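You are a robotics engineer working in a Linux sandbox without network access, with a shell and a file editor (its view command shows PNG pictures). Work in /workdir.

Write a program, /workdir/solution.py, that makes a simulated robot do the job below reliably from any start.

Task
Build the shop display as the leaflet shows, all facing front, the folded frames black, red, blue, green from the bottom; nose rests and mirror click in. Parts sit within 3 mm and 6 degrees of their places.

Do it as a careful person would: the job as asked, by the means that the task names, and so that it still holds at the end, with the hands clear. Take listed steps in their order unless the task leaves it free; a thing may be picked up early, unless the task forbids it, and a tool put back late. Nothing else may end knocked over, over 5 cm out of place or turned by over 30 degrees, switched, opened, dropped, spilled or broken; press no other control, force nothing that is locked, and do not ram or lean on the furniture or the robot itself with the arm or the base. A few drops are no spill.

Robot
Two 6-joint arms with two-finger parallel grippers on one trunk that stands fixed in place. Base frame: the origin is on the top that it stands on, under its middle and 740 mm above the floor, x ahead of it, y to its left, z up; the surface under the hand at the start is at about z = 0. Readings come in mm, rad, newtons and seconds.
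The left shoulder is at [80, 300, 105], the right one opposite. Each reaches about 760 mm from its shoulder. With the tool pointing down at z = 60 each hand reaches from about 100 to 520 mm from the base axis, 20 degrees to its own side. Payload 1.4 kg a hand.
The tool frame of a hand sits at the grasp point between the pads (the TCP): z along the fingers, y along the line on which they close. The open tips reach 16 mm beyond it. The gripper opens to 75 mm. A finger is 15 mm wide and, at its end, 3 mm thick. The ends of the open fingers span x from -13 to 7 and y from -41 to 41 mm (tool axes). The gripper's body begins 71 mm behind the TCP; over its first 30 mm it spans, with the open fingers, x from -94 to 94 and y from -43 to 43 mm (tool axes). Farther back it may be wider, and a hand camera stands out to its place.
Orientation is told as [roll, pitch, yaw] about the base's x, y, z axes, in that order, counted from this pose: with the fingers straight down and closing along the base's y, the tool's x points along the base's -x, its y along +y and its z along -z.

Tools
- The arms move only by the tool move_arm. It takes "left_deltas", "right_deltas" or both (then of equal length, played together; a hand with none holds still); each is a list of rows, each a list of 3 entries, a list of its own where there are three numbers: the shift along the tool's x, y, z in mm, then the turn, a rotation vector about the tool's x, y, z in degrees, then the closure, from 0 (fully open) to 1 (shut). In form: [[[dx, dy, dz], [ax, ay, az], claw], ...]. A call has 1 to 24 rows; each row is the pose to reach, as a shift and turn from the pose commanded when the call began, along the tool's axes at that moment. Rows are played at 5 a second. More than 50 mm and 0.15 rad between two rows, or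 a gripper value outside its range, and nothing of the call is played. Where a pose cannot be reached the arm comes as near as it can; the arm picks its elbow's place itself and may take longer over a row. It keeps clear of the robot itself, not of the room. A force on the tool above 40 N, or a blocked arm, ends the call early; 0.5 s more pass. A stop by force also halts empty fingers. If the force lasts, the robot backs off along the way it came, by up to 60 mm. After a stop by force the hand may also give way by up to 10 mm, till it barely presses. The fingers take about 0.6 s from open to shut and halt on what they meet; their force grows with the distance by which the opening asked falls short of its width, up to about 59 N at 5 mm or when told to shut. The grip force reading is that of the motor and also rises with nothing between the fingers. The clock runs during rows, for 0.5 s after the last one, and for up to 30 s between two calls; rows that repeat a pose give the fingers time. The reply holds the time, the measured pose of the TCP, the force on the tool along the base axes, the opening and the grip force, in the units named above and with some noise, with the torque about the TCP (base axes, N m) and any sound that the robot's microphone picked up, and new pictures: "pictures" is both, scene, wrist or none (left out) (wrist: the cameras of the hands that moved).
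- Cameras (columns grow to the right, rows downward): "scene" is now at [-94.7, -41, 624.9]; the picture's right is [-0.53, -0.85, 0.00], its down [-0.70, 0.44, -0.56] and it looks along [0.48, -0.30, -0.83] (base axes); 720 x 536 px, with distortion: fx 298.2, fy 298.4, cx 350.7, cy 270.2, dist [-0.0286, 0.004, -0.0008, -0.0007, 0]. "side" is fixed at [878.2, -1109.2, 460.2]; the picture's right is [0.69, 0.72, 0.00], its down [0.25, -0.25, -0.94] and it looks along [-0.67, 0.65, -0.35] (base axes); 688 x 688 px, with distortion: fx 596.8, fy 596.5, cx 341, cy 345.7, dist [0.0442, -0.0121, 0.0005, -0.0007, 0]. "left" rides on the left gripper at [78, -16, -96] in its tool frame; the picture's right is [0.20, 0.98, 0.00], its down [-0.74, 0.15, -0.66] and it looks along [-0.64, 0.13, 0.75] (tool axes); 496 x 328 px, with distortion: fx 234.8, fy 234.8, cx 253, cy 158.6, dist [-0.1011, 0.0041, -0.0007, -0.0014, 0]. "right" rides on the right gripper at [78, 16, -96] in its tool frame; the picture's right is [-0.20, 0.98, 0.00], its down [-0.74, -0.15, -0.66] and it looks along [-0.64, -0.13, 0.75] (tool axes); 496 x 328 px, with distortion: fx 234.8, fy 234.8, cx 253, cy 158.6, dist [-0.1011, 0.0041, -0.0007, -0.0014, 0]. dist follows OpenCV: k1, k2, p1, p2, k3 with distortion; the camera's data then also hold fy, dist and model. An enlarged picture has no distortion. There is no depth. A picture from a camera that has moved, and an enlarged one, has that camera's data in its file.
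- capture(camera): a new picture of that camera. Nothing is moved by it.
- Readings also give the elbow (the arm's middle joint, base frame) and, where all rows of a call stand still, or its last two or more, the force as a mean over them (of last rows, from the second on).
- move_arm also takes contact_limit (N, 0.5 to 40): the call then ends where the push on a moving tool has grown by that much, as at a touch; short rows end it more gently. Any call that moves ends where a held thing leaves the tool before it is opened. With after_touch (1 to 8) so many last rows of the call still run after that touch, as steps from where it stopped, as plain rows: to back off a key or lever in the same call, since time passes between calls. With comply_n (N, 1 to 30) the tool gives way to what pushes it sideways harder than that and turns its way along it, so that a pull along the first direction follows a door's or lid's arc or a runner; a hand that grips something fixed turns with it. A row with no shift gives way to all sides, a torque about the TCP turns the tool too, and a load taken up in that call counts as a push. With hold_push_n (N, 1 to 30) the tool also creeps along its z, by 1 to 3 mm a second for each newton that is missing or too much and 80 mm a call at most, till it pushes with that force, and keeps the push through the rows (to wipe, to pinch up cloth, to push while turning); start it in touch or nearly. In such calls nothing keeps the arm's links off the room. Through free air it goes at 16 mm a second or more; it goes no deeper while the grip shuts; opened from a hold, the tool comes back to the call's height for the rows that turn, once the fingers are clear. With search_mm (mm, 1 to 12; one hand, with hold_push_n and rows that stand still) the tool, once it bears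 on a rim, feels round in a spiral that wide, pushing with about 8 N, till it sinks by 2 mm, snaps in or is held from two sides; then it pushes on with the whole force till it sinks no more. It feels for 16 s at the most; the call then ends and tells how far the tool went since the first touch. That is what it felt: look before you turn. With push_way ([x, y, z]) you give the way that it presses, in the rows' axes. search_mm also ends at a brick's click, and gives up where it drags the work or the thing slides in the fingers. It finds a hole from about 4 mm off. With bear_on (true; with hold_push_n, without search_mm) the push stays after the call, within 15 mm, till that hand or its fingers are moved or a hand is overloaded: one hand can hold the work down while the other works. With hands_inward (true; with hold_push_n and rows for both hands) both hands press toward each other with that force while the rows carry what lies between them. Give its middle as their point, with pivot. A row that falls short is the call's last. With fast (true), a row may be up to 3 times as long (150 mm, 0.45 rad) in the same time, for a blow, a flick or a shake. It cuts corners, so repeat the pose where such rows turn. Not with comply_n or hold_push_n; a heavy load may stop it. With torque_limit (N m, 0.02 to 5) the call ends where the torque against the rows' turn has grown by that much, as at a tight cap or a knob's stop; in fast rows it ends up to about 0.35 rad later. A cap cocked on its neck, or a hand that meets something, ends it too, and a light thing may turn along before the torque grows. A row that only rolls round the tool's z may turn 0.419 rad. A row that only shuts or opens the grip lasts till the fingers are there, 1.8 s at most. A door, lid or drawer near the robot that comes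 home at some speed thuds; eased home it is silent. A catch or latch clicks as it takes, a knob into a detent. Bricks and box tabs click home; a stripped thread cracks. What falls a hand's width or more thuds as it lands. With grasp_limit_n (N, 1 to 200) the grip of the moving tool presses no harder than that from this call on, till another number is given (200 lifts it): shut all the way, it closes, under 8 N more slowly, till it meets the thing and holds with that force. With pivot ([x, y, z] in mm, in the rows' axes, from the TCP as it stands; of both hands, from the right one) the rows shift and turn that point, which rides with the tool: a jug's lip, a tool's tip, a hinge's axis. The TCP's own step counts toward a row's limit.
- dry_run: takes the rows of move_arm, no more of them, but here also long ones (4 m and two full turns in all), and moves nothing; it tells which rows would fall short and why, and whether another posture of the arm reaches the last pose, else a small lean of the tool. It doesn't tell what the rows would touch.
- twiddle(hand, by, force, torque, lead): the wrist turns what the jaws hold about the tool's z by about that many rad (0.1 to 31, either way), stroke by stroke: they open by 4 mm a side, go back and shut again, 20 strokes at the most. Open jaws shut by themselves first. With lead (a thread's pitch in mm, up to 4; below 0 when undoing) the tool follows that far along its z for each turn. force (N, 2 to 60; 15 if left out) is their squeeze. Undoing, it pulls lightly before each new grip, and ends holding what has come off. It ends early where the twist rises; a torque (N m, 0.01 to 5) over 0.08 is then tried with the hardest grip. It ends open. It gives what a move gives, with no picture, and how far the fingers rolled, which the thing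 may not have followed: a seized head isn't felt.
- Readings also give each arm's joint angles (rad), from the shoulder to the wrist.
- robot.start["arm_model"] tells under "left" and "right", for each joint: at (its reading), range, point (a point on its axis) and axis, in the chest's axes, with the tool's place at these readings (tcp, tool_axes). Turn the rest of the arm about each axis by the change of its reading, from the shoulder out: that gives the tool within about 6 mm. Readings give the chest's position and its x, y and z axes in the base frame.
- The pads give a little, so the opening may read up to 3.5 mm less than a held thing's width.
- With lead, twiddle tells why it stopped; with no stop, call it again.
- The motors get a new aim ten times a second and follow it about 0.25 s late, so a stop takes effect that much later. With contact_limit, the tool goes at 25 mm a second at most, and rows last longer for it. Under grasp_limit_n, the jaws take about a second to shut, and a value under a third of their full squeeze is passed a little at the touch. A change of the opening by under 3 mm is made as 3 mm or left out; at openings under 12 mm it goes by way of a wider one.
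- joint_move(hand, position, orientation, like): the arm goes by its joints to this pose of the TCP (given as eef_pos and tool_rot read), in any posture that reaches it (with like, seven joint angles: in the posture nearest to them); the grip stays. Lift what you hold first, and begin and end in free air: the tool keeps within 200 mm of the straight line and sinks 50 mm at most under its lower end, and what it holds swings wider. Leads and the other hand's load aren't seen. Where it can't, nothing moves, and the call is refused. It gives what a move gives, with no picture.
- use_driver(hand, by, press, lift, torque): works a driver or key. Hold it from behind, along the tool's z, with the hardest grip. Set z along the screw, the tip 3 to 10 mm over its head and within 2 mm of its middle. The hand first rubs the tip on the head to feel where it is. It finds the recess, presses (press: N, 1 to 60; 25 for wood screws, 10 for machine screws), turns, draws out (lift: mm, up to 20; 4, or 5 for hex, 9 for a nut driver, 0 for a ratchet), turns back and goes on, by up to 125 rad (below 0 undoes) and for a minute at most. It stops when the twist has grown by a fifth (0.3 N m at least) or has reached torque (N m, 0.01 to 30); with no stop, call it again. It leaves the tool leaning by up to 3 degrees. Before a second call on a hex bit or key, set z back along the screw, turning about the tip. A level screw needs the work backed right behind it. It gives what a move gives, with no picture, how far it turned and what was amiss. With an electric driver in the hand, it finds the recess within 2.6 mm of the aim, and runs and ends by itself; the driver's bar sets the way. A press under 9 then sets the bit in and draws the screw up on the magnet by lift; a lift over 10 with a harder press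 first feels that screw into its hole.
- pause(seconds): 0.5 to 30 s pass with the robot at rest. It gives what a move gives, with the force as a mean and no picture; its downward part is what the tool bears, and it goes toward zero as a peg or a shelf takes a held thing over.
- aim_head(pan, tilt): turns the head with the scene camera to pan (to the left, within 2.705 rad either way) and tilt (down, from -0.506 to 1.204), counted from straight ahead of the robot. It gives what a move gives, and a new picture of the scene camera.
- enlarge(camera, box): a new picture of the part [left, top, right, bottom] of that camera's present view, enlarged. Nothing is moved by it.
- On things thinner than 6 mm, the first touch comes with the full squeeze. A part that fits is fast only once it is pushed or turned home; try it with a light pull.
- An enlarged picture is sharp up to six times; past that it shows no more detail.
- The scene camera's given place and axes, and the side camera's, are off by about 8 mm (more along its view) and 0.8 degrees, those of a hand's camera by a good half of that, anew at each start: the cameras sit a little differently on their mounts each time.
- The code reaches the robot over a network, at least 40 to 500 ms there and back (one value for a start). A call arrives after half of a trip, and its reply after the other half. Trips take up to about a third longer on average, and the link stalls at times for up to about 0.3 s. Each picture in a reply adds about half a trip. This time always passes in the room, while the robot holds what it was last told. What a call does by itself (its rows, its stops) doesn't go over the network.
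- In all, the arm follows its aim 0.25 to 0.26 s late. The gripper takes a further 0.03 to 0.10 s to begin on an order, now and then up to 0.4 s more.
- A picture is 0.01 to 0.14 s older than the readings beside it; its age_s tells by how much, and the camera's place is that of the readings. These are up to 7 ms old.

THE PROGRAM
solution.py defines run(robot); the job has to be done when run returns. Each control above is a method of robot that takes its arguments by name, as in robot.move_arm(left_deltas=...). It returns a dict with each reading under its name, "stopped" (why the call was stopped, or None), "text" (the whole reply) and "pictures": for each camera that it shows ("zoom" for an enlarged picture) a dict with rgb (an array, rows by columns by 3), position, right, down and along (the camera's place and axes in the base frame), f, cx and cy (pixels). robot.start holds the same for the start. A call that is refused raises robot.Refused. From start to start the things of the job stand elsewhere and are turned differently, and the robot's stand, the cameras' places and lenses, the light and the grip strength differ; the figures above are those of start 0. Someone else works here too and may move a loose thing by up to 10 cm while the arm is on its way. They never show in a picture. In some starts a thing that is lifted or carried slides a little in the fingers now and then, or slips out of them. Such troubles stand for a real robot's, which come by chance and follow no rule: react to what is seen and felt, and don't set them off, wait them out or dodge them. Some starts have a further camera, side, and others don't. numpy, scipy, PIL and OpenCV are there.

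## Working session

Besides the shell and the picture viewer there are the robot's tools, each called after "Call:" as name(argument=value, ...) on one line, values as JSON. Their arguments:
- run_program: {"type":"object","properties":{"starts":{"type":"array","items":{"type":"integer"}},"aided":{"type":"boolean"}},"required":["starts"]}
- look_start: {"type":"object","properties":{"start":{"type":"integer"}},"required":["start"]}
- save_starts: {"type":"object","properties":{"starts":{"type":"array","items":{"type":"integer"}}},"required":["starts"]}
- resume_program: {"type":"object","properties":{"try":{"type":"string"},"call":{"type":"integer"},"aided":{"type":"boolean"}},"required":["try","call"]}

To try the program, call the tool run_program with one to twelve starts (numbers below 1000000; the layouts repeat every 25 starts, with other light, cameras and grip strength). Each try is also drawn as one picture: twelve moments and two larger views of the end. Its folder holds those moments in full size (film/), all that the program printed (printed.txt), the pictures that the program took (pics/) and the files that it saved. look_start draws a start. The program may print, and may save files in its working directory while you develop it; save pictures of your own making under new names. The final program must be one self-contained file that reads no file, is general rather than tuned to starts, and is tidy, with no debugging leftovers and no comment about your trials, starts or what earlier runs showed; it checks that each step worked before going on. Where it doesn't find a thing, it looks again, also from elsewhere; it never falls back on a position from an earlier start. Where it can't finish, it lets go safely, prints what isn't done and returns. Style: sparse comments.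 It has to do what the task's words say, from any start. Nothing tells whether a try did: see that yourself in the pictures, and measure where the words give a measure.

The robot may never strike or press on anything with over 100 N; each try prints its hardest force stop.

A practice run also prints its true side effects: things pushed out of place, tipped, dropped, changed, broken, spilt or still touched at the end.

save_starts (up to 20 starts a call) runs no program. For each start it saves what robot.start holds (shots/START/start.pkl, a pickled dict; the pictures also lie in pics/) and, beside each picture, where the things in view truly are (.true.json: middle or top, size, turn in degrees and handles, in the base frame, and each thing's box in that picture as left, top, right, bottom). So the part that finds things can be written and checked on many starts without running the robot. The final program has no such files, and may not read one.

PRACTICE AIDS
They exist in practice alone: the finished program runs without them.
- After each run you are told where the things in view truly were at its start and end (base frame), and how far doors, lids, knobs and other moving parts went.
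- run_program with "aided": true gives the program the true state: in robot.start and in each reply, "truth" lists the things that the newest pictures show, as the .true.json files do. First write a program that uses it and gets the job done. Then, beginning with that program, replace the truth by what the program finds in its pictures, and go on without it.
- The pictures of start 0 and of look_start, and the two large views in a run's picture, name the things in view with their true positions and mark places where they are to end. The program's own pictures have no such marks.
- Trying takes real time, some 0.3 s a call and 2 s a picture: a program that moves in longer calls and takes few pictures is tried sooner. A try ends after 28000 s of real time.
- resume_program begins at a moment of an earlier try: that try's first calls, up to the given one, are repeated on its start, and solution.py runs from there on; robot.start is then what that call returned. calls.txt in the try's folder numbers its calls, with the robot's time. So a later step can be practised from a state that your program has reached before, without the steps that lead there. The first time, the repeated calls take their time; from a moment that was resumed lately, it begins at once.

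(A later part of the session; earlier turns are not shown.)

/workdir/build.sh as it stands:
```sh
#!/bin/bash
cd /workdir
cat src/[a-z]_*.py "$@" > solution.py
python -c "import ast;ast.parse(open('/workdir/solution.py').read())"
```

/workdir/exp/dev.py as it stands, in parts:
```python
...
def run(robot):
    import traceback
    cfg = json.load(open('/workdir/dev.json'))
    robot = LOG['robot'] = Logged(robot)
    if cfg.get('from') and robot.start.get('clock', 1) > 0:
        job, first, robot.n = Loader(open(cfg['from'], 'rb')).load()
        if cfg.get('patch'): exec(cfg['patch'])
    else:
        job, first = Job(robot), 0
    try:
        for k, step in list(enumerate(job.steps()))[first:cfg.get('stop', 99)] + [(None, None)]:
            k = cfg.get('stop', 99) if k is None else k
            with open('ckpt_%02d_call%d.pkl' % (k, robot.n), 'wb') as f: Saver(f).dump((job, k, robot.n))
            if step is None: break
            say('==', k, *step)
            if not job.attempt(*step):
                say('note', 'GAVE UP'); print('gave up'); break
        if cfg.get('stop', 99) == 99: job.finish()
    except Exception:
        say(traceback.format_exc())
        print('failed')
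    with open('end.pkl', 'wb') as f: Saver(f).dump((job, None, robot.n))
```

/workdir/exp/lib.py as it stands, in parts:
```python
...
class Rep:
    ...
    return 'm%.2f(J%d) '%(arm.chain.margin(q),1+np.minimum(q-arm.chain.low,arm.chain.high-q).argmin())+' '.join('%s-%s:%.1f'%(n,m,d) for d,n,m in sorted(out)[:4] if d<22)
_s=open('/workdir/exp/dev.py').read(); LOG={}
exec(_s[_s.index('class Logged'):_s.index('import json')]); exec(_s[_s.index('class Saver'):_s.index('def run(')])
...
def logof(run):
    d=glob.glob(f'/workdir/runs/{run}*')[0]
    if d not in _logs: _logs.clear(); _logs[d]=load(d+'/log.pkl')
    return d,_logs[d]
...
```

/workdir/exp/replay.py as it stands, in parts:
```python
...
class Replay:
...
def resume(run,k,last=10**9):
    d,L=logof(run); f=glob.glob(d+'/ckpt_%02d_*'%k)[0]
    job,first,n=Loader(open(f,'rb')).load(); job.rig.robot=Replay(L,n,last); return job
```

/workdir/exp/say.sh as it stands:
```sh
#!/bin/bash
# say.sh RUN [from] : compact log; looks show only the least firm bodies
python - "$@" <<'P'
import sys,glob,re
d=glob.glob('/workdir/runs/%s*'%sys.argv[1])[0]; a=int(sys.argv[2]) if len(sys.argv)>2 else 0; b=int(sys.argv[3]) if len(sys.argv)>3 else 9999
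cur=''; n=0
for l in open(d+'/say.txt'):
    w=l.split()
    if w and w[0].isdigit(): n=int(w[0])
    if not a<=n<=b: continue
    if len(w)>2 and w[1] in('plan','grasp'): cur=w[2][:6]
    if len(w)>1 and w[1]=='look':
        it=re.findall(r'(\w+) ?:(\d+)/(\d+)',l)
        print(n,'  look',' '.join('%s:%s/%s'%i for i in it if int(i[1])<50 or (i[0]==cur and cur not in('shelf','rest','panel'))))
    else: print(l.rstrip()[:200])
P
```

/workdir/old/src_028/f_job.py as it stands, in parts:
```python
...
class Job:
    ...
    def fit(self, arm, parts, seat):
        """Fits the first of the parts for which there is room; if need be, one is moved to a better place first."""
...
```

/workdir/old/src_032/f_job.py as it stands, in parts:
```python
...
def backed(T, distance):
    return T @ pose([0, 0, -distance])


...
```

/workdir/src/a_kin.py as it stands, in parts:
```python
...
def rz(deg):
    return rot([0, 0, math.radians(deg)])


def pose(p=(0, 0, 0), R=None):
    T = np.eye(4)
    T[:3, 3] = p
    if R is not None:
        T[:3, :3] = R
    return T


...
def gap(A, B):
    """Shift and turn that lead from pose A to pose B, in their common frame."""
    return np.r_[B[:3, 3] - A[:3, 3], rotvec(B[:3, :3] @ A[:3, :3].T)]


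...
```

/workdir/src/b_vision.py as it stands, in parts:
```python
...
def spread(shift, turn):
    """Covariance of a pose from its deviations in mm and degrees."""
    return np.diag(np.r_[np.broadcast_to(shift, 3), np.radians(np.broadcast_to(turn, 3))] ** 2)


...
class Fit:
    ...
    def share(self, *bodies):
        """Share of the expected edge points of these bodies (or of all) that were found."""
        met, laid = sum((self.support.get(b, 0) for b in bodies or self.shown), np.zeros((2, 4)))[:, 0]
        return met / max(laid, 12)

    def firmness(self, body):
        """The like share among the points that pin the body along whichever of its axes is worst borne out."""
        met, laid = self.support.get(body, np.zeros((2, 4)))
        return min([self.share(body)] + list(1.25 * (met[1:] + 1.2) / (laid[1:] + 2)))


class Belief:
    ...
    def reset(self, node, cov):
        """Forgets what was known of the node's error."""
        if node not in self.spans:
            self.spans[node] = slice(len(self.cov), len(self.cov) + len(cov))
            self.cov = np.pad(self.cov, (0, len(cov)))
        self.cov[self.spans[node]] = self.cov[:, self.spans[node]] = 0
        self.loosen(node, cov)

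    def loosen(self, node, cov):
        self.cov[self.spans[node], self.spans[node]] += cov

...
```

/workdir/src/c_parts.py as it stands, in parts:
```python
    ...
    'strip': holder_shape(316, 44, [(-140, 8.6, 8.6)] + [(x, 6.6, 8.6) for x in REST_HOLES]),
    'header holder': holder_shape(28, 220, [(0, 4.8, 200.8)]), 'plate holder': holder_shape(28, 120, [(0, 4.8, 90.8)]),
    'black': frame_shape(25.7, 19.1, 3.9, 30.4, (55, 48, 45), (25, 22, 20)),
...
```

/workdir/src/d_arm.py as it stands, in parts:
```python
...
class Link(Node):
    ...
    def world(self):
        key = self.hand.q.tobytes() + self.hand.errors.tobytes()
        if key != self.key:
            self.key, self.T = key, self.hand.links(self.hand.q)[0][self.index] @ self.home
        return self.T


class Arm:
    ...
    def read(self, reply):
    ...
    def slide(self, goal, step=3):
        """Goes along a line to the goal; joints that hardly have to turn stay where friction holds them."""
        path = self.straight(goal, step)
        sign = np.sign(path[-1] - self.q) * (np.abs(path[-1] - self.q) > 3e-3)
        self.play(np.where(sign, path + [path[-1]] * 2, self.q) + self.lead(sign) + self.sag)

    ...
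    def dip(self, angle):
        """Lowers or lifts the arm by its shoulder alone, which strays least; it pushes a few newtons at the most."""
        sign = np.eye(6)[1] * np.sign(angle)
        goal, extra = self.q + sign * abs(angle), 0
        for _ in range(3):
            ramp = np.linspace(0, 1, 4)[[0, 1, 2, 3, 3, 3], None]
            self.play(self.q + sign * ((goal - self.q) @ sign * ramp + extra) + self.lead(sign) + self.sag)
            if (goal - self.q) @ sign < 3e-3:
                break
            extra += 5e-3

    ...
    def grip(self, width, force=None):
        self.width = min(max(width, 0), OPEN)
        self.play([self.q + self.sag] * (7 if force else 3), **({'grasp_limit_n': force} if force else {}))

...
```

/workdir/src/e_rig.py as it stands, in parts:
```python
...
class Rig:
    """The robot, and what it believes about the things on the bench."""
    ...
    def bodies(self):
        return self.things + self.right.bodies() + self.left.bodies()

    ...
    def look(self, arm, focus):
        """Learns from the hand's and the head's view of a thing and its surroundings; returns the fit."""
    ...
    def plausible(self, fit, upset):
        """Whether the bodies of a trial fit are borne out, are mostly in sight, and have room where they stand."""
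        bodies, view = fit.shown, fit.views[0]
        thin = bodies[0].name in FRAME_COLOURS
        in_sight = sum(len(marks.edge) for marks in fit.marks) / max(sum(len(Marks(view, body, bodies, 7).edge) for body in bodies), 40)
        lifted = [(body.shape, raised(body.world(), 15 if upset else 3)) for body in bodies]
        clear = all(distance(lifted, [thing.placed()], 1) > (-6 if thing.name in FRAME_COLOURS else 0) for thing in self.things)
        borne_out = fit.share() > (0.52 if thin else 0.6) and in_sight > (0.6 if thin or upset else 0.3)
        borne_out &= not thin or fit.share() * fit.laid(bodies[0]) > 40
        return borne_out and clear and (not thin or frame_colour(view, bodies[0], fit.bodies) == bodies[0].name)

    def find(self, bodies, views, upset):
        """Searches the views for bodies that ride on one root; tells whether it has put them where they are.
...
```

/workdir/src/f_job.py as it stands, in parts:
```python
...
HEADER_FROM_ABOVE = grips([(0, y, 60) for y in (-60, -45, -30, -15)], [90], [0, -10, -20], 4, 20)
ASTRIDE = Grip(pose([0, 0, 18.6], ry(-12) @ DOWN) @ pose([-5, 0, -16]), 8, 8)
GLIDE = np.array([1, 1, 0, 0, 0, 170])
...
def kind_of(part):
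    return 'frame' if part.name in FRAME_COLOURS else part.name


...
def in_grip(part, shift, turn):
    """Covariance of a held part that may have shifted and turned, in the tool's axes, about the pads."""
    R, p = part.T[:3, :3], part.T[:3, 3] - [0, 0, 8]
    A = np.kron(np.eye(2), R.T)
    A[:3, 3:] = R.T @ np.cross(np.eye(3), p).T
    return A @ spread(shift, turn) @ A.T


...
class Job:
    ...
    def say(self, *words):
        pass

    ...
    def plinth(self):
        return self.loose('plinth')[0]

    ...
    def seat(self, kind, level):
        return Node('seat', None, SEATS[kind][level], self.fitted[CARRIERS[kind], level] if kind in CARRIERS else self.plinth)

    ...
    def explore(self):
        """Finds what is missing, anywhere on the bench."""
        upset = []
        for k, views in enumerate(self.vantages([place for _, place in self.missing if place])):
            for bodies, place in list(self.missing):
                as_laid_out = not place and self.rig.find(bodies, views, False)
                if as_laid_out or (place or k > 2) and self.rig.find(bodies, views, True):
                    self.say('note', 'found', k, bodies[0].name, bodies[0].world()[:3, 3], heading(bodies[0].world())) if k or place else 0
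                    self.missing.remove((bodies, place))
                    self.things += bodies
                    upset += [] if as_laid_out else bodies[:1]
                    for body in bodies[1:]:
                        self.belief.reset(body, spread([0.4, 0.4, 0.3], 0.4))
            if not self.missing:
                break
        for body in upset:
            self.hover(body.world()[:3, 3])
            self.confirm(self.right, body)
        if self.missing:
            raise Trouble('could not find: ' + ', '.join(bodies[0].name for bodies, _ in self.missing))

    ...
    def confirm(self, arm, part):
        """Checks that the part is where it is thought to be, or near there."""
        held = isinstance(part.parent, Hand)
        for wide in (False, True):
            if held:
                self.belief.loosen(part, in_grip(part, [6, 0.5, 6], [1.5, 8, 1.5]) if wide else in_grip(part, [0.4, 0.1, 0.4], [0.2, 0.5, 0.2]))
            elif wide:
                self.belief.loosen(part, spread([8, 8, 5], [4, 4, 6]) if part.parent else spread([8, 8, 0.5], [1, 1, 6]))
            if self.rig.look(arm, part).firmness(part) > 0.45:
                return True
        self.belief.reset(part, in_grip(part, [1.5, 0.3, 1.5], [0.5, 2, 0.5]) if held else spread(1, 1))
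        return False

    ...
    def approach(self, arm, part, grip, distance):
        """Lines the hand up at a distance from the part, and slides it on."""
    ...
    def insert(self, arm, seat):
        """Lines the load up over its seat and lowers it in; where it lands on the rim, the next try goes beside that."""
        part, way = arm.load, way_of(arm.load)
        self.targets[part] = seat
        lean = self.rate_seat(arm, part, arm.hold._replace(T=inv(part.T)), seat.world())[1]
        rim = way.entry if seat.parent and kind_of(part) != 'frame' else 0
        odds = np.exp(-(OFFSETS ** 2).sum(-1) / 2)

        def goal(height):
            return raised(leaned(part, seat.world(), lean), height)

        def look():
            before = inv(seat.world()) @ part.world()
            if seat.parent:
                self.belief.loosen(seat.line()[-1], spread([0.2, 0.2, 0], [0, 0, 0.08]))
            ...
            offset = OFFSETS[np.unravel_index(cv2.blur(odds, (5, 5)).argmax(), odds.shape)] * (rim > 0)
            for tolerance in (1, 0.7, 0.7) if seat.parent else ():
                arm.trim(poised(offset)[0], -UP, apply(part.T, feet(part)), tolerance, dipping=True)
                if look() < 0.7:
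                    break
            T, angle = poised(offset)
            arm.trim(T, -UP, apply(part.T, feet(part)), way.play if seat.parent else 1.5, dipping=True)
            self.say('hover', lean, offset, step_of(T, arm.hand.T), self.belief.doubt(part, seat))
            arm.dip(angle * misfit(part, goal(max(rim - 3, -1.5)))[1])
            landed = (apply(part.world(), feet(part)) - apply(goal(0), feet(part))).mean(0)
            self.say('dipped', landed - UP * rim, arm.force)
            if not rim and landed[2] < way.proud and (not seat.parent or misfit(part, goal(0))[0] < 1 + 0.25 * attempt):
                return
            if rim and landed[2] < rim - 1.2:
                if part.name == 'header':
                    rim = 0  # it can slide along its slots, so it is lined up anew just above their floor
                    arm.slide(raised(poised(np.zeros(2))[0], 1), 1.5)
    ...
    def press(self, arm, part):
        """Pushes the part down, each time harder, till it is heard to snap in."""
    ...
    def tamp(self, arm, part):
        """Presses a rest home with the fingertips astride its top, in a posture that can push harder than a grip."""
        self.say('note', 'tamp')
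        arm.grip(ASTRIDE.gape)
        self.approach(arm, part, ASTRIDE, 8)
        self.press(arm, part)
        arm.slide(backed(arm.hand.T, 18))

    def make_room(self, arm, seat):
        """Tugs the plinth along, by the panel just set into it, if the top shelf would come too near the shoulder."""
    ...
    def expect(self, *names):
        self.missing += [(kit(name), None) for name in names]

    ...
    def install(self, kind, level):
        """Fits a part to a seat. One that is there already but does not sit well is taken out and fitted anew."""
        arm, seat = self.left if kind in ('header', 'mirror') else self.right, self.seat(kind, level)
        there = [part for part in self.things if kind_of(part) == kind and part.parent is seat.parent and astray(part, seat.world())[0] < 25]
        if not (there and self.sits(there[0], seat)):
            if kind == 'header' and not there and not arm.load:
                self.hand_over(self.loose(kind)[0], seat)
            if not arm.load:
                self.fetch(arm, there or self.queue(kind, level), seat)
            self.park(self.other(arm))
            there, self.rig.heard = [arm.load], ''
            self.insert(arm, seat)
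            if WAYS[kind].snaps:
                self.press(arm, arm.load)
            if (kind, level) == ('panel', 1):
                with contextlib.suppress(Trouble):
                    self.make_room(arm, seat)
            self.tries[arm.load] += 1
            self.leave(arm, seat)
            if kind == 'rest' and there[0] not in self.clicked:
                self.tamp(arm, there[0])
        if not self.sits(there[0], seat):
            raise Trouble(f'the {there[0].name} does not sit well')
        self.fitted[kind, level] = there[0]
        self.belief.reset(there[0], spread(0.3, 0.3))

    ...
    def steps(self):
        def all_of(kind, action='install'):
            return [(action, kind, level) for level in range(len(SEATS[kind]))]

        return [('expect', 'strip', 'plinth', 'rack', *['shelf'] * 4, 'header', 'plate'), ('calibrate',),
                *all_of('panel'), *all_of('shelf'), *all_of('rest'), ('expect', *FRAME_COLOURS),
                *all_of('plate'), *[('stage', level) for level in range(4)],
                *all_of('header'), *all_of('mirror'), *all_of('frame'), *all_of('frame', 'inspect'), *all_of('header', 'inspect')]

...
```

```bash
cd /workdir && cp -r src old/src_034b && python - <<'P'
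import re
p='src/f_job.py'; s=open(p).read()
def rep(a,b,n=1):
    global s
    assert s.count(a)==n,(a,s.count(a))
    s=s.replace(a,b)
rep("""                as_laid_out = not place and self.rig.find(bodies, views, False)
                if as_laid_out or (place or k > 2) and self.rig.find(bodies, views, True):
""","""                stray = place and not bodies[0].parent
                as_laid_out = not stray and self.rig.find(bodies, views, False)
                if as_laid_out or (stray or k > 2) and self.rig.find(bodies, views, True):
""")
rep("""        held = isinstance(part.parent, Hand)
        for wide in (False, True):
            if held:
                self.belief.loosen(part, in_grip(part, [6, 0.5, 6], [1.5, 8, 1.5]) if wide else in_grip(part, [0.4, 0.1, 0.4], [0.2, 0.5, 0.2]))
            elif wide:
                self.belief.loosen(part, spread([8, 8, 5], [4, 4, 6]) if part.parent else spread([8, 8, 0.5], [1, 1, 6]))
            if self.rig.look(arm, part).firmness(part) > 0.45:
                return True
        self.belief.reset(part, in_grip(part, [1.5, 0.3, 1.5], [0.5, 2, 0.5]) if held else spread(1, 1))
""","""        held, node = isinstance(part.parent, Hand), part if part in self.belief.spans else part.parent
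        for wide in (False, True):
            if held:
                self.belief.loosen(part, in_grip(part, [6, 0.5, 6], [1.5, 8, 1.5]) if wide else in_grip(part, [0.4, 0.1, 0.4], [0.2, 0.5, 0.2]))
            elif wide:
                self.belief.loosen(node, spread([8, 8, 5], [4, 4, 6]) if node.parent else spread([8, 8, 0.5], [1, 1, 6]))
            if self.rig.look(arm, part).firmness(part) > 0.45:
                return True
        self.belief.reset(node, in_grip(part, [1.5, 0.3, 1.5], [0.5, 2, 0.5]) if held else spread(1, 1))
""")
rep("""        self.say('note', 'tamp')
        arm.grip(ASTRIDE.gape)
        self.approach(arm, part, ASTRIDE, 8)
        self.press(arm, part)
        arm.slide(backed(arm.hand.T, 18))
""","""        self.say('note', 'tamp')
        arm.grip(ASTRIDE.thick)
        self.approach(arm, part, ASTRIDE, 8)
        self.press(arm, part)
        arm.grip(ASTRIDE.gape)
        arm.slide(backed(arm.hand.T, 18))
""")
rep("pose([-5, 0, -16]), 8, 8)","pose([-5, 0, -16]), 8, 22)")
rep("""            if kind == 'rest' and there[0] not in self.clicked:
                self.tamp(arm, there[0])
""","""            for _ in range(3):
                if kind == 'rest' and there[0] not in self.clicked:
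                    self.tamp(arm, there[0])
""")
rep("""        rim = way.entry if seat.parent and kind_of(part) != 'frame' else 0
""","""        rim, lowest = (0, -1.5) if not seat.parent else (0, 0.5) if kind_of(part) == 'frame' else (way.entry, -1.5)
""")
rep("goal(max(rim - 3, -1.5))","goal(max(rim - 3, lowest))")
open(p,'w').write(s)
p='src/e_rig.py'; s=open(p).read()
rep("""        borne_out = fit.share() >""","""        clear &= all(np.linalg.norm(gap(thing.world(), bodies[0].world())[:2]) > 25 for thing in self.things if thing.name == bodies[0].name)
        borne_out = fit.share() >""")
open(p,'w').write(s)
P
cat exp/h7.py; exp/say.sh 034_start101 0 | tail -30
```

```text
from replay import *
import sys
_p=Rig.plausible
def pl(s,fit,upset):
    r=_p(s,fit,upset); bodies,view=fit.shown,fit.views[0]
    vis=sum(len(m.edge) for m in fit.marks)/max(sum(len(Marks(view,b,bodies,7).edge) for b in bodies),40)
    if fit.share()>0.45: print('%s%s:%d,v%d,n%d(%d,%d)'%('+' if r else '-',bodies[0].name[:6],100*fit.share(),100*vis,fit.share()*fit.laid(bodies[0]),*bodies[0].world()[:2,3]),end=' ')
    return r
Rig.plausible=pl
for run in sys.argv[1:]:
  for k in (1,13):
    try: job=resume(run,k)
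    except IndexError: continue
    if k==1:
        d,L=logof(run)
    print(run,k,end=' ')
    try: job.explore()
    except Done: pass
    print(flush=True)

65 trouble <<run_path>.Node object at 0x7fd6ad723590>
70   look plinth:0/330
70 Traceback (most recent call last):
  File "solution.py", line 2025, in attempt
    self.recover()
    ~~~~~~~~~~~~^^
  File "solution.py", line 2016, in recover
    self.seek(self.unseen[0])
    ~~~~~~~~~^^^^^^^^^^^^^^^^
  File "solution.py", line 1587, in seek
    if self.confirm(self.right, part):
       ~~~~~~~~~~~~^^^^^^^^^^^^^^^^^^
  File "solution.py", line 1611, in confirm
    self.belief.loosen(part, spread([8, 8, 5], [4, 4, 6]) if part.parent else spread([8, 8, 0.5], [1, 1, 6]))
    ~~~~~~~~~~~~~~~~~~^^^^^^^^^^^^^^^^^^^^^^^^^^^^^^^^^^^^^^^^^^^^^^^^^^^^^^^^^^^^^^^^^^^^^^^^^^^^^^^^^^^^^^^
  File "solution.py", line 621, in loosen
    self.cov[self.spans[node], self.spans[node]] += cov
             ~~~~~~~~~~^^^^^^
KeyError: <<run_path>.Node object at 0x7fd6ad723590>

70 trouble <<run_path>.Node object at 0x7fd6ad723590>
70 note GAVE UP
75   look plinth:0/161
81   look plinth:0/199
83 hover 0 [0. 0.] [-0.2 -0.1 0.3 | -0.2 -0.1 -0.0] [0.33 0.36 0.38]
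85 dipped [-0.41  0.51 -4.55] [-1.3  1.2 -1.7]
86 lowered [0.7 -0.9 0.3 | 0.0 -0.1 0.1] [ 1.4 -0.6  0.6]
92   look plinth:0/162
92 seated panel [0.5 -0.7 -0.2 | -0.0 0.2 -0.1] 1.00
```

```bash
cd /workdir && cat src/a_kin.py; cat exp/util.py; df -h /workdir | tail -1; du -sh runs
```

```text
import contextlib
import itertools
import math
from collections import Counter, namedtuple

import numpy as np
import cv2
from scipy.spatial.transform import Rotation

UP = np.array([0, 0, 1.0])
DOWN = np.diag([-1.0, 1.0, -1.0])
MOVING = [0, 1, 3, 4, 5, 6]
REFERENCE = np.array([0, 0, math.pi / 2, 0, math.pi / 2, 0])


def unit(v):
    v = np.asarray(v, float)
    return v / np.linalg.norm(v)


def rot(v):
    return cv2.Rodrigues(np.asarray(v, float).reshape(3))[0]


def rotvec(R):
    return Rotation.from_matrix(R).as_rotvec()


def rx(deg):
    return rot([math.radians(deg), 0, 0])


def ry(deg):
    return rot([0, math.radians(deg), 0])


def rz(deg):
    return rot([0, 0, math.radians(deg)])


def pose(p=(0, 0, 0), R=None):
    T = np.eye(4)
    T[:3, 3] = p
    if R is not None:
        T[:3, :3] = R
    return T


def inv(T):
    return pose(-T[:3, :3].T @ T[:3, 3], T[:3, :3].T)


def apply(T, p):
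    return np.asarray(p, float) @ T[:3, :3].T + T[:3, 3]


def ortho(R):
    u, _, v = np.linalg.svd(R)
    return u @ v


def gap(A, B):
    """Shift and turn that lead from pose A to pose B, in their common frame."""
    return np.r_[B[:3, 3] - A[:3, 3], rotvec(B[:3, :3] @ A[:3, :3].T)]


def nudge(T, d):
    return pose(T[:3, 3] + d[:3], rot(d[3:]) @ T[:3, :3])


def raised(T, height):
    return pose(UP * height) @ T


def backed(T, distance):
    return T @ pose([0, 0, -distance])


def heading(T):
    return math.degrees(math.atan2(T[1, 0] - T[0, 1], T[0, 0] + T[1, 1]))


class Chain:
    """Kinematics of one arm."""

    def __init__(self, model, chest):
        self.at = np.array(model['at'])[MOVING]
        low, high = np.array(model['range'])[MOVING].T
        self.low, self.high = np.maximum(low, [-2, -1.3, 0.55, -1, 0.65, -3]), np.minimum(high, [2, 2, 2.55, 2, 2.5, 3])
        self.point = np.array(model['point'])[MOVING] + chest
        self.axis = np.array([unit(model['axis'][i]) for i in MOVING])
        self.tool = pose(np.array(model['tcp']) + chest, ortho(np.array(model['tool_axes']).T))

    def links(self, q):
        """How each link has moved from where it lies at the model's own readings."""
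        T, links = np.eye(4), []
        for p, a, d in zip(self.point, self.axis, q - self.at):
            R = rot(a * d)
            T = T @ pose(p - R @ p, R)
            links.append(T)
        return np.array(links)

    def frames(self, q):
        links = self.links(q)
        turn = links[:, :3, :3]
        return links[5] @ self.tool, np.einsum('jab,jb->ja', turn, self.point) + links[:, :3, 3], np.einsum('jab,jb->ja', turn, self.axis)

    def fk(self, q):
        return self.frames(q)[0]

    def jacobian(self, q):
        T, points, axes = self.frames(q)
        return T, np.vstack([np.cross(axes, T[:3, 3] - points).T, axes.T])

    def ik(self, goal, q):
        """Joint angles nearest to the goal, and the miss in mm (a degree counts as one)."""
        weight = np.array([1, 1, 1, 57, 57, 57.0])
        q = np.array(q, float)
        for _ in range(30):
            T, J = self.jacobian(q)
            e = gap(T, goal) * weight
            J = J * weight[:, None]
            step = np.linalg.solve(J.T @ J + 20 * np.eye(6), J.T @ e)
            held = ((q <= self.low) & (step < 0)) | ((q >= self.high) & (step > 0))
            if held.any():
                J[:, held] = 0
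                step = np.linalg.solve(J.T @ J + 20 * np.eye(6), J.T @ e)
            size = np.abs(step).max()
            q = np.clip(q + step * min(1, 0.3 / max(size, 1e-9)), self.low, self.high)
            if size < 1e-5:
                break
        return q, float(np.linalg.norm(gap(self.fk(q), goal) * weight))

    def solve(self, goal):
        """Like ik, from an elbow-up posture that faces the goal."""
        wrist = apply(goal, [-44, 0, -170]) - self.point[0]
        turn = math.atan2(wrist[1], wrist[0]) * self.axis[0][2]
        q = np.array([turn, 0.4, 1.3, 1.0, 1.57, 0.0])
        T, _, axes = self.frames(q)
        q[5] = np.clip(rotvec(goal[:3, :3] @ T[:3, :3].T) @ axes[5], -2, 2)
        return self.ik(goal, q)

    def margin(self, q):
        return float(min((q - self.low).min(), (self.high - q).min()))
import sys; sys.path.insert(0,'/workdir/src')
from a_kin import *
import pickle, glob
np.set_printoptions(precision=2, suppress=True, linewidth=200)
def load(run):
    path = glob.glob(f'/workdir/runs/{run:03d}_*/log.pkl')[0] if isinstance(run,int) else run
    out=[]
    with open(path,'rb') as f:
        while True:
            try: out.append(pickle.load(f))
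            except (EOFError, pickle.UnpicklingError): break
    return out
def pics(L, tag=None):
    out=[]
    for e in L:
        if tag is None or e['tag']==tag:
            for c,p in e['r']['pictures'].items():
                out.append(dict(p, rgb=cv2.imdecode(p['rgb'],1), cam=e['kw'].get('camera',c), kind=c, n=e['n'], r=e['r'], tag=e['tag']))
    return out
def montage(ims, cols, path='/workdir/tmp/m.png', labels=None, scale=1):
    ims=[cv2.resize(i,None,fx=scale,fy=scale,interpolation=cv2.INTER_AREA if scale<1 else cv2.INTER_CUBIC) if scale!=1 else i.copy() for i in ims]
    H=max(i.shape[0] for i in ims);W=max(i.shape[1] for i in ims)
    ims=[cv2.copyMakeBorder(i,0,H-i.shape[0],0,W-i.shape[1],0) for i in ims]
    if labels:
        for i,l in zip(ims,labels): cv2.putText(i,str(l),(4,14),0,0.45,(255,255,0),1)
    while len(ims)%cols: ims.append(np.zeros_like(ims[0]))
    cv2.imwrite(path,np.vstack([np.hstack(ims[k:k+cols]) for k in range(0,len(ims),cols)])[:,:,::-1])
def show(P, cols, **kw):
    montage([p['rgb'] for p in P], cols, labels=[p['n'] for p in P], **kw)
def scatter(series, xr, yr, w=330, h=260, title=''):
    im=np.full((h,w,3),255,np.uint8)
    X=lambda x:int((x-xr[0])/(xr[1]-xr[0])*(w-1)); Y=lambda y:int((yr[1]-y)/(yr[1]-yr[0])*(h-1))
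    def ticks(r):
        s=10**np.floor(np.log10((r[1]-r[0])/3)); s=s*(5 if (r[1]-r[0])/s>20 else 2 if (r[1]-r[0])/s>10 else 1)
        return np.arange(np.ceil(r[0]/s)*s,r[1],s)
    for t in ticks(xr): cv2.line(im,(X(t),0),(X(t),h),(220,220,220) if t else (120,120,120),1); cv2.putText(im,'%g'%t,(X(t),h-3),0,0.3,(0,0,0))
    for t in ticks(yr): cv2.line(im,(0,Y(t)),(w,Y(t)),(220,220,220) if t else (120,120,120),1); cv2.putText(im,'%g'%t,(0,Y(t)),0,0.3,(0,0,0))
    for (x,y),c in zip(series,[(255,0,0),(0,160,0),(0,0,255),(200,0,200),(0,170,170),(0,0,0)]):
        for a,b in zip(x,y): cv2.circle(im,(X(a),Y(b)),2,c,-1)
    cv2.putText(im,title,(30,12),0,0.4,(0,0,0))
    return im
/dev/vda        252G   13G   69G  16% /
11G	runs
```

```bash
cd /workdir && python - <<'P'
p='exp/dev.py'; s=open(p).read()
s=s.replace("""            say('==', k, *step)
""","""            say('==', k, *step)
            exec(cfg.get('hooks', {}).get(str(k), ''))
""")
open(p,'w').write(s)
import json
json.dump({"stop":5,"hooks":{"2":"job.plinth.parent.T = job.plinth.parent.T @ pose([30,45,0], rz(8))"}},open('dev.json','w'))
P
./build.sh exp/dev.py
```

```text
(no output)
```

Call:
run_program(starts=[100], aided=true)

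```text
start 100: the program ran to its end; ended at 352 s after 191 calls; force stops 0; side effects: none; picture: runs/035_start100/film.png
truly, at the start (base frame, mm): display plinth middle [316.0, -324.0, 10.0], turned 90.0 degrees; stepped side panel middle [283.0, -558.0, 91.0], turned 90.0 degrees; stepped side panel middle [283.0, -502.0, 91.0], turned 90.0 degrees; display shelf middle [400.0, -73.0, 6.0], turned 90.0 degrees; new square frame middle [275.0, -717.0, 21.0], turned 95.0 degrees; display shelf middle [336.0, -60.0, 6.0], turned 90.0 degrees; new oval frame middle [434.0, -629.0, 20.0], turned 92.0 degrees; display shelf middle [274.0, -72.0, 6.0], turned 89.0 degrees; new round frame middle [227.0, -694.0, 23.0], turned 79.0 degrees; display shelf middle [193.0, -58.0, 6.0], turned 88.0 degrees; new square frame middle [362.0, -717.0, 21.0], turned 94.0 degrees; header board middle [115.0, -65.0, 38.0], turned 90.0 degrees; name plate middle [115.0, -685.0, 21.0], turned 90.0 degrees; nose rest middle [205.0, 95.0, 20.0], turned 90.0 degrees; nose rest middle [270.0, 95.0, 20.0], turned 90.0 degrees; nose rest middle [335.0, 95.0, 20.0], turned 90.0 degrees
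truly, at the end (base frame, mm): display plinth middle [316.0, -324.0, 10.0], turned 90.0 degrees; stepped side panel middle [304.0, -422.0, 95.0], turned 90.0 degrees; stepped side panel middle [305.0, -256.0, 95.0], turned 90.0 degrees; display shelf middle [409.0, -340.0, 42.0], turned 90.0 degrees; new square frame middle [275.0, -717.0, 21.0], turned 95.0 degrees; display shelf middle [336.0, -60.0, 6.0], turned 90.0 degrees; new oval frame middle [434.0, -629.0, 20.0], turned 92.0 degrees; display shelf middle [274.0, -72.0, 6.0], turned 89.0 degrees; new round frame middle [227.0, -694.0, 23.0], turned 79.0 degrees; display shelf middle [193.0, -58.0, 6.0], turned 88.0 degrees; new square frame middle [362.0, -717.0, 21.0], turned 94.0 degrees; header board middle [115.0, -65.0, 38.0], turned 90.0 degrees; name plate middle [115.0, -685.0, 21.0], turned 90.0 degrees; nose rest middle [205.0, 95.0, 20.0], turned 90.0 degrees; nose rest middle [270.0, 95.0, 20.0], turned 90.0 degrees; nose rest middle [335.0, 95.0, 20.0], turned 90.0 degrees
trouble: the plinth is not where it was seen
```

```bash
cd /workdir && python exp/sum.py 035; exp/say.sh 035 40 140; echo '{"stop":99}' > dev.json
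```

```text
## 035_start100
 [0 expectstri] [0 calibrate] {27 found 3 header holder [121.98 -70.81 -0.08] -0.31}  [46 panel0] !70 the plinth is not where it was seen!  {85 found 0 plinth [ 315.91 -330.46 19.98] -1.51} hs
[110 panel1]hs [151 shelf0]hs
43   look 
46   look shelf:0/10
46 == 2 install panel 0
46 plan panel 7.00 [ 279.61 -507.19   16.06]
52   look plinth:0/216
57   look plinth:0/221
60 grasp panel [0.6 -0.1 -0.6 | 0.1 0.2 0.4]
61 closed 7.40
65   look plinth:1/188
65 held [1.0 -0.1 -0.6 | 0.2 0.0 0.3]
70   look plinth:4/405
70 trouble the plinth is not where it was seen
76   look plinth:1/369
79   look plinth:15/354
82   look plinth:2/369
85 note found 0 plinth [ 315.91 -330.46   19.98] -1.51
90   look 
94   look 
99   look 
102   look 
102 hover 0 [0. 0.] [-0.1 -0.2 -0.2 | -0.2 -0.5 0.0] [0.28 0.19 0.24]
103 dipped [ 0.23 -0.47 -2.96] [-1.7  0.3 -0.8]
104 lowered [0.8 0.5 -0.5 | 0.1 -0.4 0.2] [ 2.1 -0.5  4. ]
110   look 
110 seated panel [-0.5 0.2 -0.2 | 0.0 -0.0 0.1] 1.00
110 == 3 install panel 1
110 plan panel 7.00 [ 278.23 -563.65   16.08]
115   look 
120   look 
124 grasp panel [-0.3 0.2 -0.1 | -0.1 0.2 -1.0]
125 closed 7.40
129   look 
129 held [0.8 -0.2 -0.2 | 0.0 -0.3 -0.0]
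134   look 
139   look 
```

```bash
cd /workdir && cat exp/replay.py; exp/say.sh 035 0 45; cd exp && python h7.py 035
```

```text
from lib import *
class Done(Exception): pass
class Replay:
    class Refused(Exception): pass
    def __init__(s,L,n,last=10**9): s.L={e['n']:e for e in L if e['name']!='aims'}; s.n=n; s.last=last
    def __getattr__(s,name):
        def call(**kw):
            s.n+=1
            if s.n>s.last or s.n not in s.L: raise Done
            e=s.L[s.n]
            if e['name']!=name or (name=='enlarge' and np.abs(np.subtract(kw['box'],e['kw']['box'])).max()>3): print('DIVERGED',s.n,name,kw.get('box'),e['name'],e['kw'].get('box')); raise Done
            return dict(e['r'],pictures={c:dict(p,rgb=cv2.imdecode(p['rgb'],1)) for c,p in e['r']['pictures'].items()})
        return call
def resume(run,k,last=10**9):
    d,L=logof(run); f=glob.glob(d+'/ckpt_%02d_*'%k)[0]
    job,first,n=Loader(open(f,'rb')).load(); job.rig.robot=Replay(L,n,last); return job
0   look 
0   look 
0 == 0 expect strip plinth rack shelf shelf shelf shelf header plate
0 == 1 calibrate
27 note found 3 header holder [121.98 -70.81  -0.08] -0.31
32   look shelf:4/72
35   look 
39   look shelf:0/46
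43   look 
035 1 +strip:85,v98,n81(286,91) +plinth:99,v71,n181(322,-330) +rack:94,v58,n22(286,-537) +shelf:93,v100,n136(200,-64) +shelf:87,v100,n89(407,-78) +shelf:88,v100,n120(281,-78) +shelf:62,v100,n78(129,-87) -header:99,v81,n66(123,-69) +plate :98,v100,n64(119,-694) -header:100,v82,n82(123,-69) -header:49,v84,n34(334,-71) -header:100,v82,n82(123,-69) -header:49,v84,n35(334,-71) -header:100,v82,n82(123,-69) -header:49,v84,n35(334,-71) +header:98,v80,n130(122,-70) 
```

```bash
cd /workdir/exp && cat > h8.py <<'P'
from replay import *
import sys,time
_p=Rig.plausible
def pl(s,fit,upset):
    r=_p(s,fit,upset); bodies,view=fit.shown,fit.views[0]
    if fit.share()>0.45: print('%s%s:%d(%d,%d)'%('+' if r else '-',bodies[0].name[:4],100*fit.share(),*bodies[0].world()[:2,3]),end=' ')
    return r
Rig.plausible=pl
for run in sys.argv[1:]:
    job=resume(run,1); t=time.time()
    order=['strip','plinth','rack','header holder','plate holder','shelf']
    job.missing.sort(key=lambda m:order.index(m[0][0].name))
    print(run[4:],end=' ')
    try: job.explore()
    except Done: pass
    print(len(job.missing),'%.0fs'%(time.time()-t),flush=True)
P
(OMP_NUM_THREADS=1 python h8.py 035 $(cd ../runs; ls -d 034_*) > ../tmp/a.txt 2>&1 &) ; OMP_NUM_THREADS=1 python h8.py $(cd ../runs; ls -d 033_* 032_*) > ../tmp/b.txt 2>&1; cat ../tmp/a.txt ../tmp/b.txt
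```

```text
Traceback (most recent call last):
  File "/workdir/exp/h8.py", line 12, in <module>
    job.missing.sort(key=lambda m:order.index(m[0][0].name))
    ~~~~~~~~~~~~~~~~^^^^^^^^^^^^^^^^^^^^^^^^^^^^^^^^^^^^^^^^
  File "/workdir/exp/h8.py", line 12, in <lambda>
    job.missing.sort(key=lambda m:order.index(m[0][0].name))
                                              ~~~~^^^
TypeError: 'Node' object is not subscriptable
```

```bash
cd /workdir/exp && sleep 100; cat ../tmp/a.txt; cat > h8.py <<'P'
from replay import *
import sys,time
_p=Rig.plausible
def pl(s,fit,upset):
    r=_p(s,fit,upset); bodies,view=fit.shown,fit.views[0]
    if fit.share()>0.45: print('%s%s:%d(%d,%d)'%('+' if r else '-',bodies[0].name[:4],100*fit.share(),*bodies[0].world()[:2,3]),end=' ')
    return r
Rig.plausible=pl
for run in sys.argv[1:]:
    d,L=logof(run); t=time.time()
    robot=Replay(L,0); robot.start=Rep(L).start
    job=Job(robot); job.expect(*job.steps()[0][1:]) if 0 else job.expect('strip','plinth','rack','header','plate',*['shelf']*4)
    print(run[4:],end=' ')
    try: job.explore()
    except Done: pass
    print(len(job.missing),'%.0fs'%(time.time()-t),flush=True)
P
OMP_NUM_THREADS=1 python h8.py $(cd ../runs; ls -d 033_* 032_*) > ../tmp/b.txt 2>&1; cat ../tmp/a.txt ../tmp/b.txt
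```

```text
 +stri:85(286,91) +plin:99(322,-330) +rack:94(286,-537) +head:97(123,-69) +plat:98(119,-694) +shel:93(200,-64) +shel:87(407,-78) +shel:88(281,-78) +shel:84(344,-65) 0 16s
start101 +stri:84(284,99) +plin:90(309,-334) +rack:96(278,-529) +head:99(114,-65) +plat:93(114,-686) +shel:98(420,-87) +shel:95(187,-69) +shel:86(259,-60) +shel:85(326,-82) 0 15s
start102 +stri:89(289,79) +plin:100(272,-335) +rack:86(277,-549) +head:92(119,-74) +plat:100(110,-695) +shel:86(331,-92) +shel:98(190,-91) +shel:91(262,-51) +shel:98(420,-69) 0 15s
start103 +stri:85(280,96) +plin:96(296,-348) +rack:90(275,-525) +head:98(110,-65) +plat:99(110,-686) +shel:89(250,-46) +shel:96(408,-82) +shel:84(322,-65) +shel:88(168,-69) 0 16s
start106 +stri:84(282,92) +plin:100(304,-326) +rack:98(286,-533) +head:99(119,-68) +plat:90(115,-690) +shel:85(407,-78) +shel:94(191,-61) +shel:92(259,-70) +shel:84(336,-82) 0 18s
start83 +stri:88(290,84) +plin:100(309,-319) +rack:98(300,-533) +head:99(128,-69) +plat:97(132,-694) +shel:88(349,-73) +shel:98(443,-69) +shel:87(272,-46) +shel:89(186,-42) 0 18s
 +stri:85(286,91) +plin:99(322,-330) +rack:94(286,-537) +head:97(123,-69) +plat:98(119,-694) +shel:93(200,-64) +shel:87(407,-78) +shel:88(281,-78) +shel:84(344,-65) 0 16s
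start101 +stri:84(284,99) +plin:90(309,-334) +rack:96(278,-529) +head:99(114,-65) +plat:93(114,-686) +shel:98(420,-87) +shel:95(187,-69) +shel:86(259,-60) +shel:85(326,-82) 0 15s
start102 +stri:89(289,79) +plin:100(272,-335) +rack:86(277,-549) +head:92(119,-74) +plat:100(110,-695) +shel:86(331,-92) +shel:98(190,-91) +shel:91(262,-51) +shel:98(420,-69) 0 15s
start103 +stri:85(280,96) +plin:96(296,-348) +rack:90(275,-525) +head:98(110,-65) +plat:99(110,-686) +shel:89(250,-46) +shel:96(408,-82) +shel:84(322,-65) +shel:88(168,-69) 0 16s
start106 +stri:84(282,92) +plin:100(304,-326) +rack:98(286,-533) +head:99(119,-68) +plat:90(115,-690) +shel:85(407,-78) +shel:94(191,-61) +shel:92(259,-70) +shel:84(336,-82) 0 18s
start83 +stri:88(290,84) +plin:100(309,-319) +rack:98(300,-533) +head:99(128,-69) +plat:97(132,-694) +shel:88(349,-73) +shel:98(443,-69) +shel:87(272,-46) +shel:89(186,-42) 0 18s
start84 +stri:87(280,83) +plin:99(259,-336) +rack:86(272,-548) +head:99(110,-73) +plat:97(105,-694) +shel:98(407,-78) +shel:90(186,-91) +shel:84(254,-86) +shel:86(326,-87) 0 20s
start85 +stri:84(284,97) +plin:97(277,-335) +rack:98(289,-531) +head:99(114,-60) +plat:96(119,-685) +shel:86(268,-77) +shel:98(416,-78) +shel:92(339,-38) +shel:90(177,-78) 0 18s
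start86 +stri:85(279,105) +plin:98(286,-335) +head:99(114,-60) +plat:100(127,-685) +shel:96(430,-38) +shel:89(258,-60) +shel:96(340,-101) +shel:90(192,-42) +rack:100(286,-533) 0 22s
start28 +stri:84(280,91) +plin:98(308,-348) +rack:76(280,-558) +head:99(111,-69) +plat:96(114,-694) +shel:97(411,-83) +shel:87(254,-51) +shel:85(326,-69) +shel:93(169,-73) 0 19s
start29 +stri:86(272,105) +plin:100(300,-300) +rack:89(281,-527) +head:98(110,-60) +plat:98(119,-681) +shel:98(366,-42) +shel:89(272,-38) +shel:87(205,-65) +shel:98(434,-51) 0 19s
start52 +stri:85(288,108) +plin:94(285,-309) +rack:96(295,-523) +head:98(119,-60) +plat:99(128,-681) +shel:87(263,-30) +shel:98(421,-46) +shel:88(191,-74) +shel:97(335,-73) 0 19s
start55 +stri:85(288,95) +plin:99(294,-318) +rack:92(281,-536) +head:98(118,-65) +plat:94(110,-686) +shel:98(358,-74) +shel:98(434,-73) +shel:91(272,-70) +shel:87(190,-74) 0 19s
start75 +stri:86(285,95) +plin:98(326,-326) +rack:92(295,-540) +head:99(123,-73) +plat:97(132,-694) +shel:90(200,-64) +shel:88(281,-78) +shel:92(407,-78) +shel:87(344,-65) 0 18s
start76 +stri:83(284,107) +plin:94(318,-340) +rack:99(294,-532) +head:99(119,-69) +plat:91(128,-689) +shel:90(191,-69) +shel:98(425,-82) +shel:85(264,-60) +shel:82(330,-82) 0 17s
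start77 +stri:86(271,88) +plin:99(263,-326) +rack:91(277,-536) +head:99(105,-69) +plat:100(110,-690) +shel:98(407,-55) +shel:89(177,-83) +shel:93(317,-83) +shel:95(246,-46) 0 18s
start78 +stri:84(284,96) +plin:98(313,-344) +rack:94(290,-532) +head:99(119,-65) +plat:94(123,-689) +shel:98(416,-78) +shel:86(258,-43) +shel:88(331,-64) +shel:91(173,-68) 0 18s
start79 +stri:83(282,90) +plin:97(286,-326) +rack:62(243,-561) +rack:67(262,-559) +rack:74(263,-544) +head:98(105,-70) +plat:93(92,-694) +shel:98(362,-64) +shel:86(267,-56) +shel:84(200,-83) +shel:97(429,-78) 0 18s
start80 +stri:85(281,88) +plin:99(290,-326) +rack:87(277,-541) +head:98(114,-69) +plat:97(110,-694) +shel:98(357,-78) +shel:93(186,-82) +shel:98(430,-77) +shel:88(271,-78) 0 18s
start81 +stri:84(284,96) +plin:100(300,-322) +rack:99(286,-528) +head:98(115,-60) +plat:95(119,-685) +shel:93(187,-56) +shel:96(406,-69) +shel:89(255,-65) +shel:92(331,-74) 0 18s
start82 +stri:85(278,80) +plin:100(282,-327) +rack:76(272,-559) +head:98(119,-69) +plat:96(110,-690) +shel:94(416,-74) +shel:94(340,-74) +shel:95(186,-78) +shel:87(263,-69) 0 17s
```

```bash
cd /workdir && python - <<'P'
p='src/f_job.py'; s=open(p).read()
a="""'rack', *['shelf'] * 4, 'header', 'plate'), ('calibrate',),"""
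assert a in s
s=s.replace(a,"""'rack', 'header', 'plate', *['shelf'] * 4), ('calibrate',),""")
open(p,'w').write(s)
p='src/e_rig.py'; s=open(p).read()
a="fit.share() > (0.52 if thin else 0.6)"
assert a in s
s=s.replace(a,"fit.share() > (0.52 if thin else 0.6 if upset else 0.7)")
open(p,'w').write(s)
P
./build.sh exp/dev.py; cp -r src old/src_036
```

```text
(no output)
```

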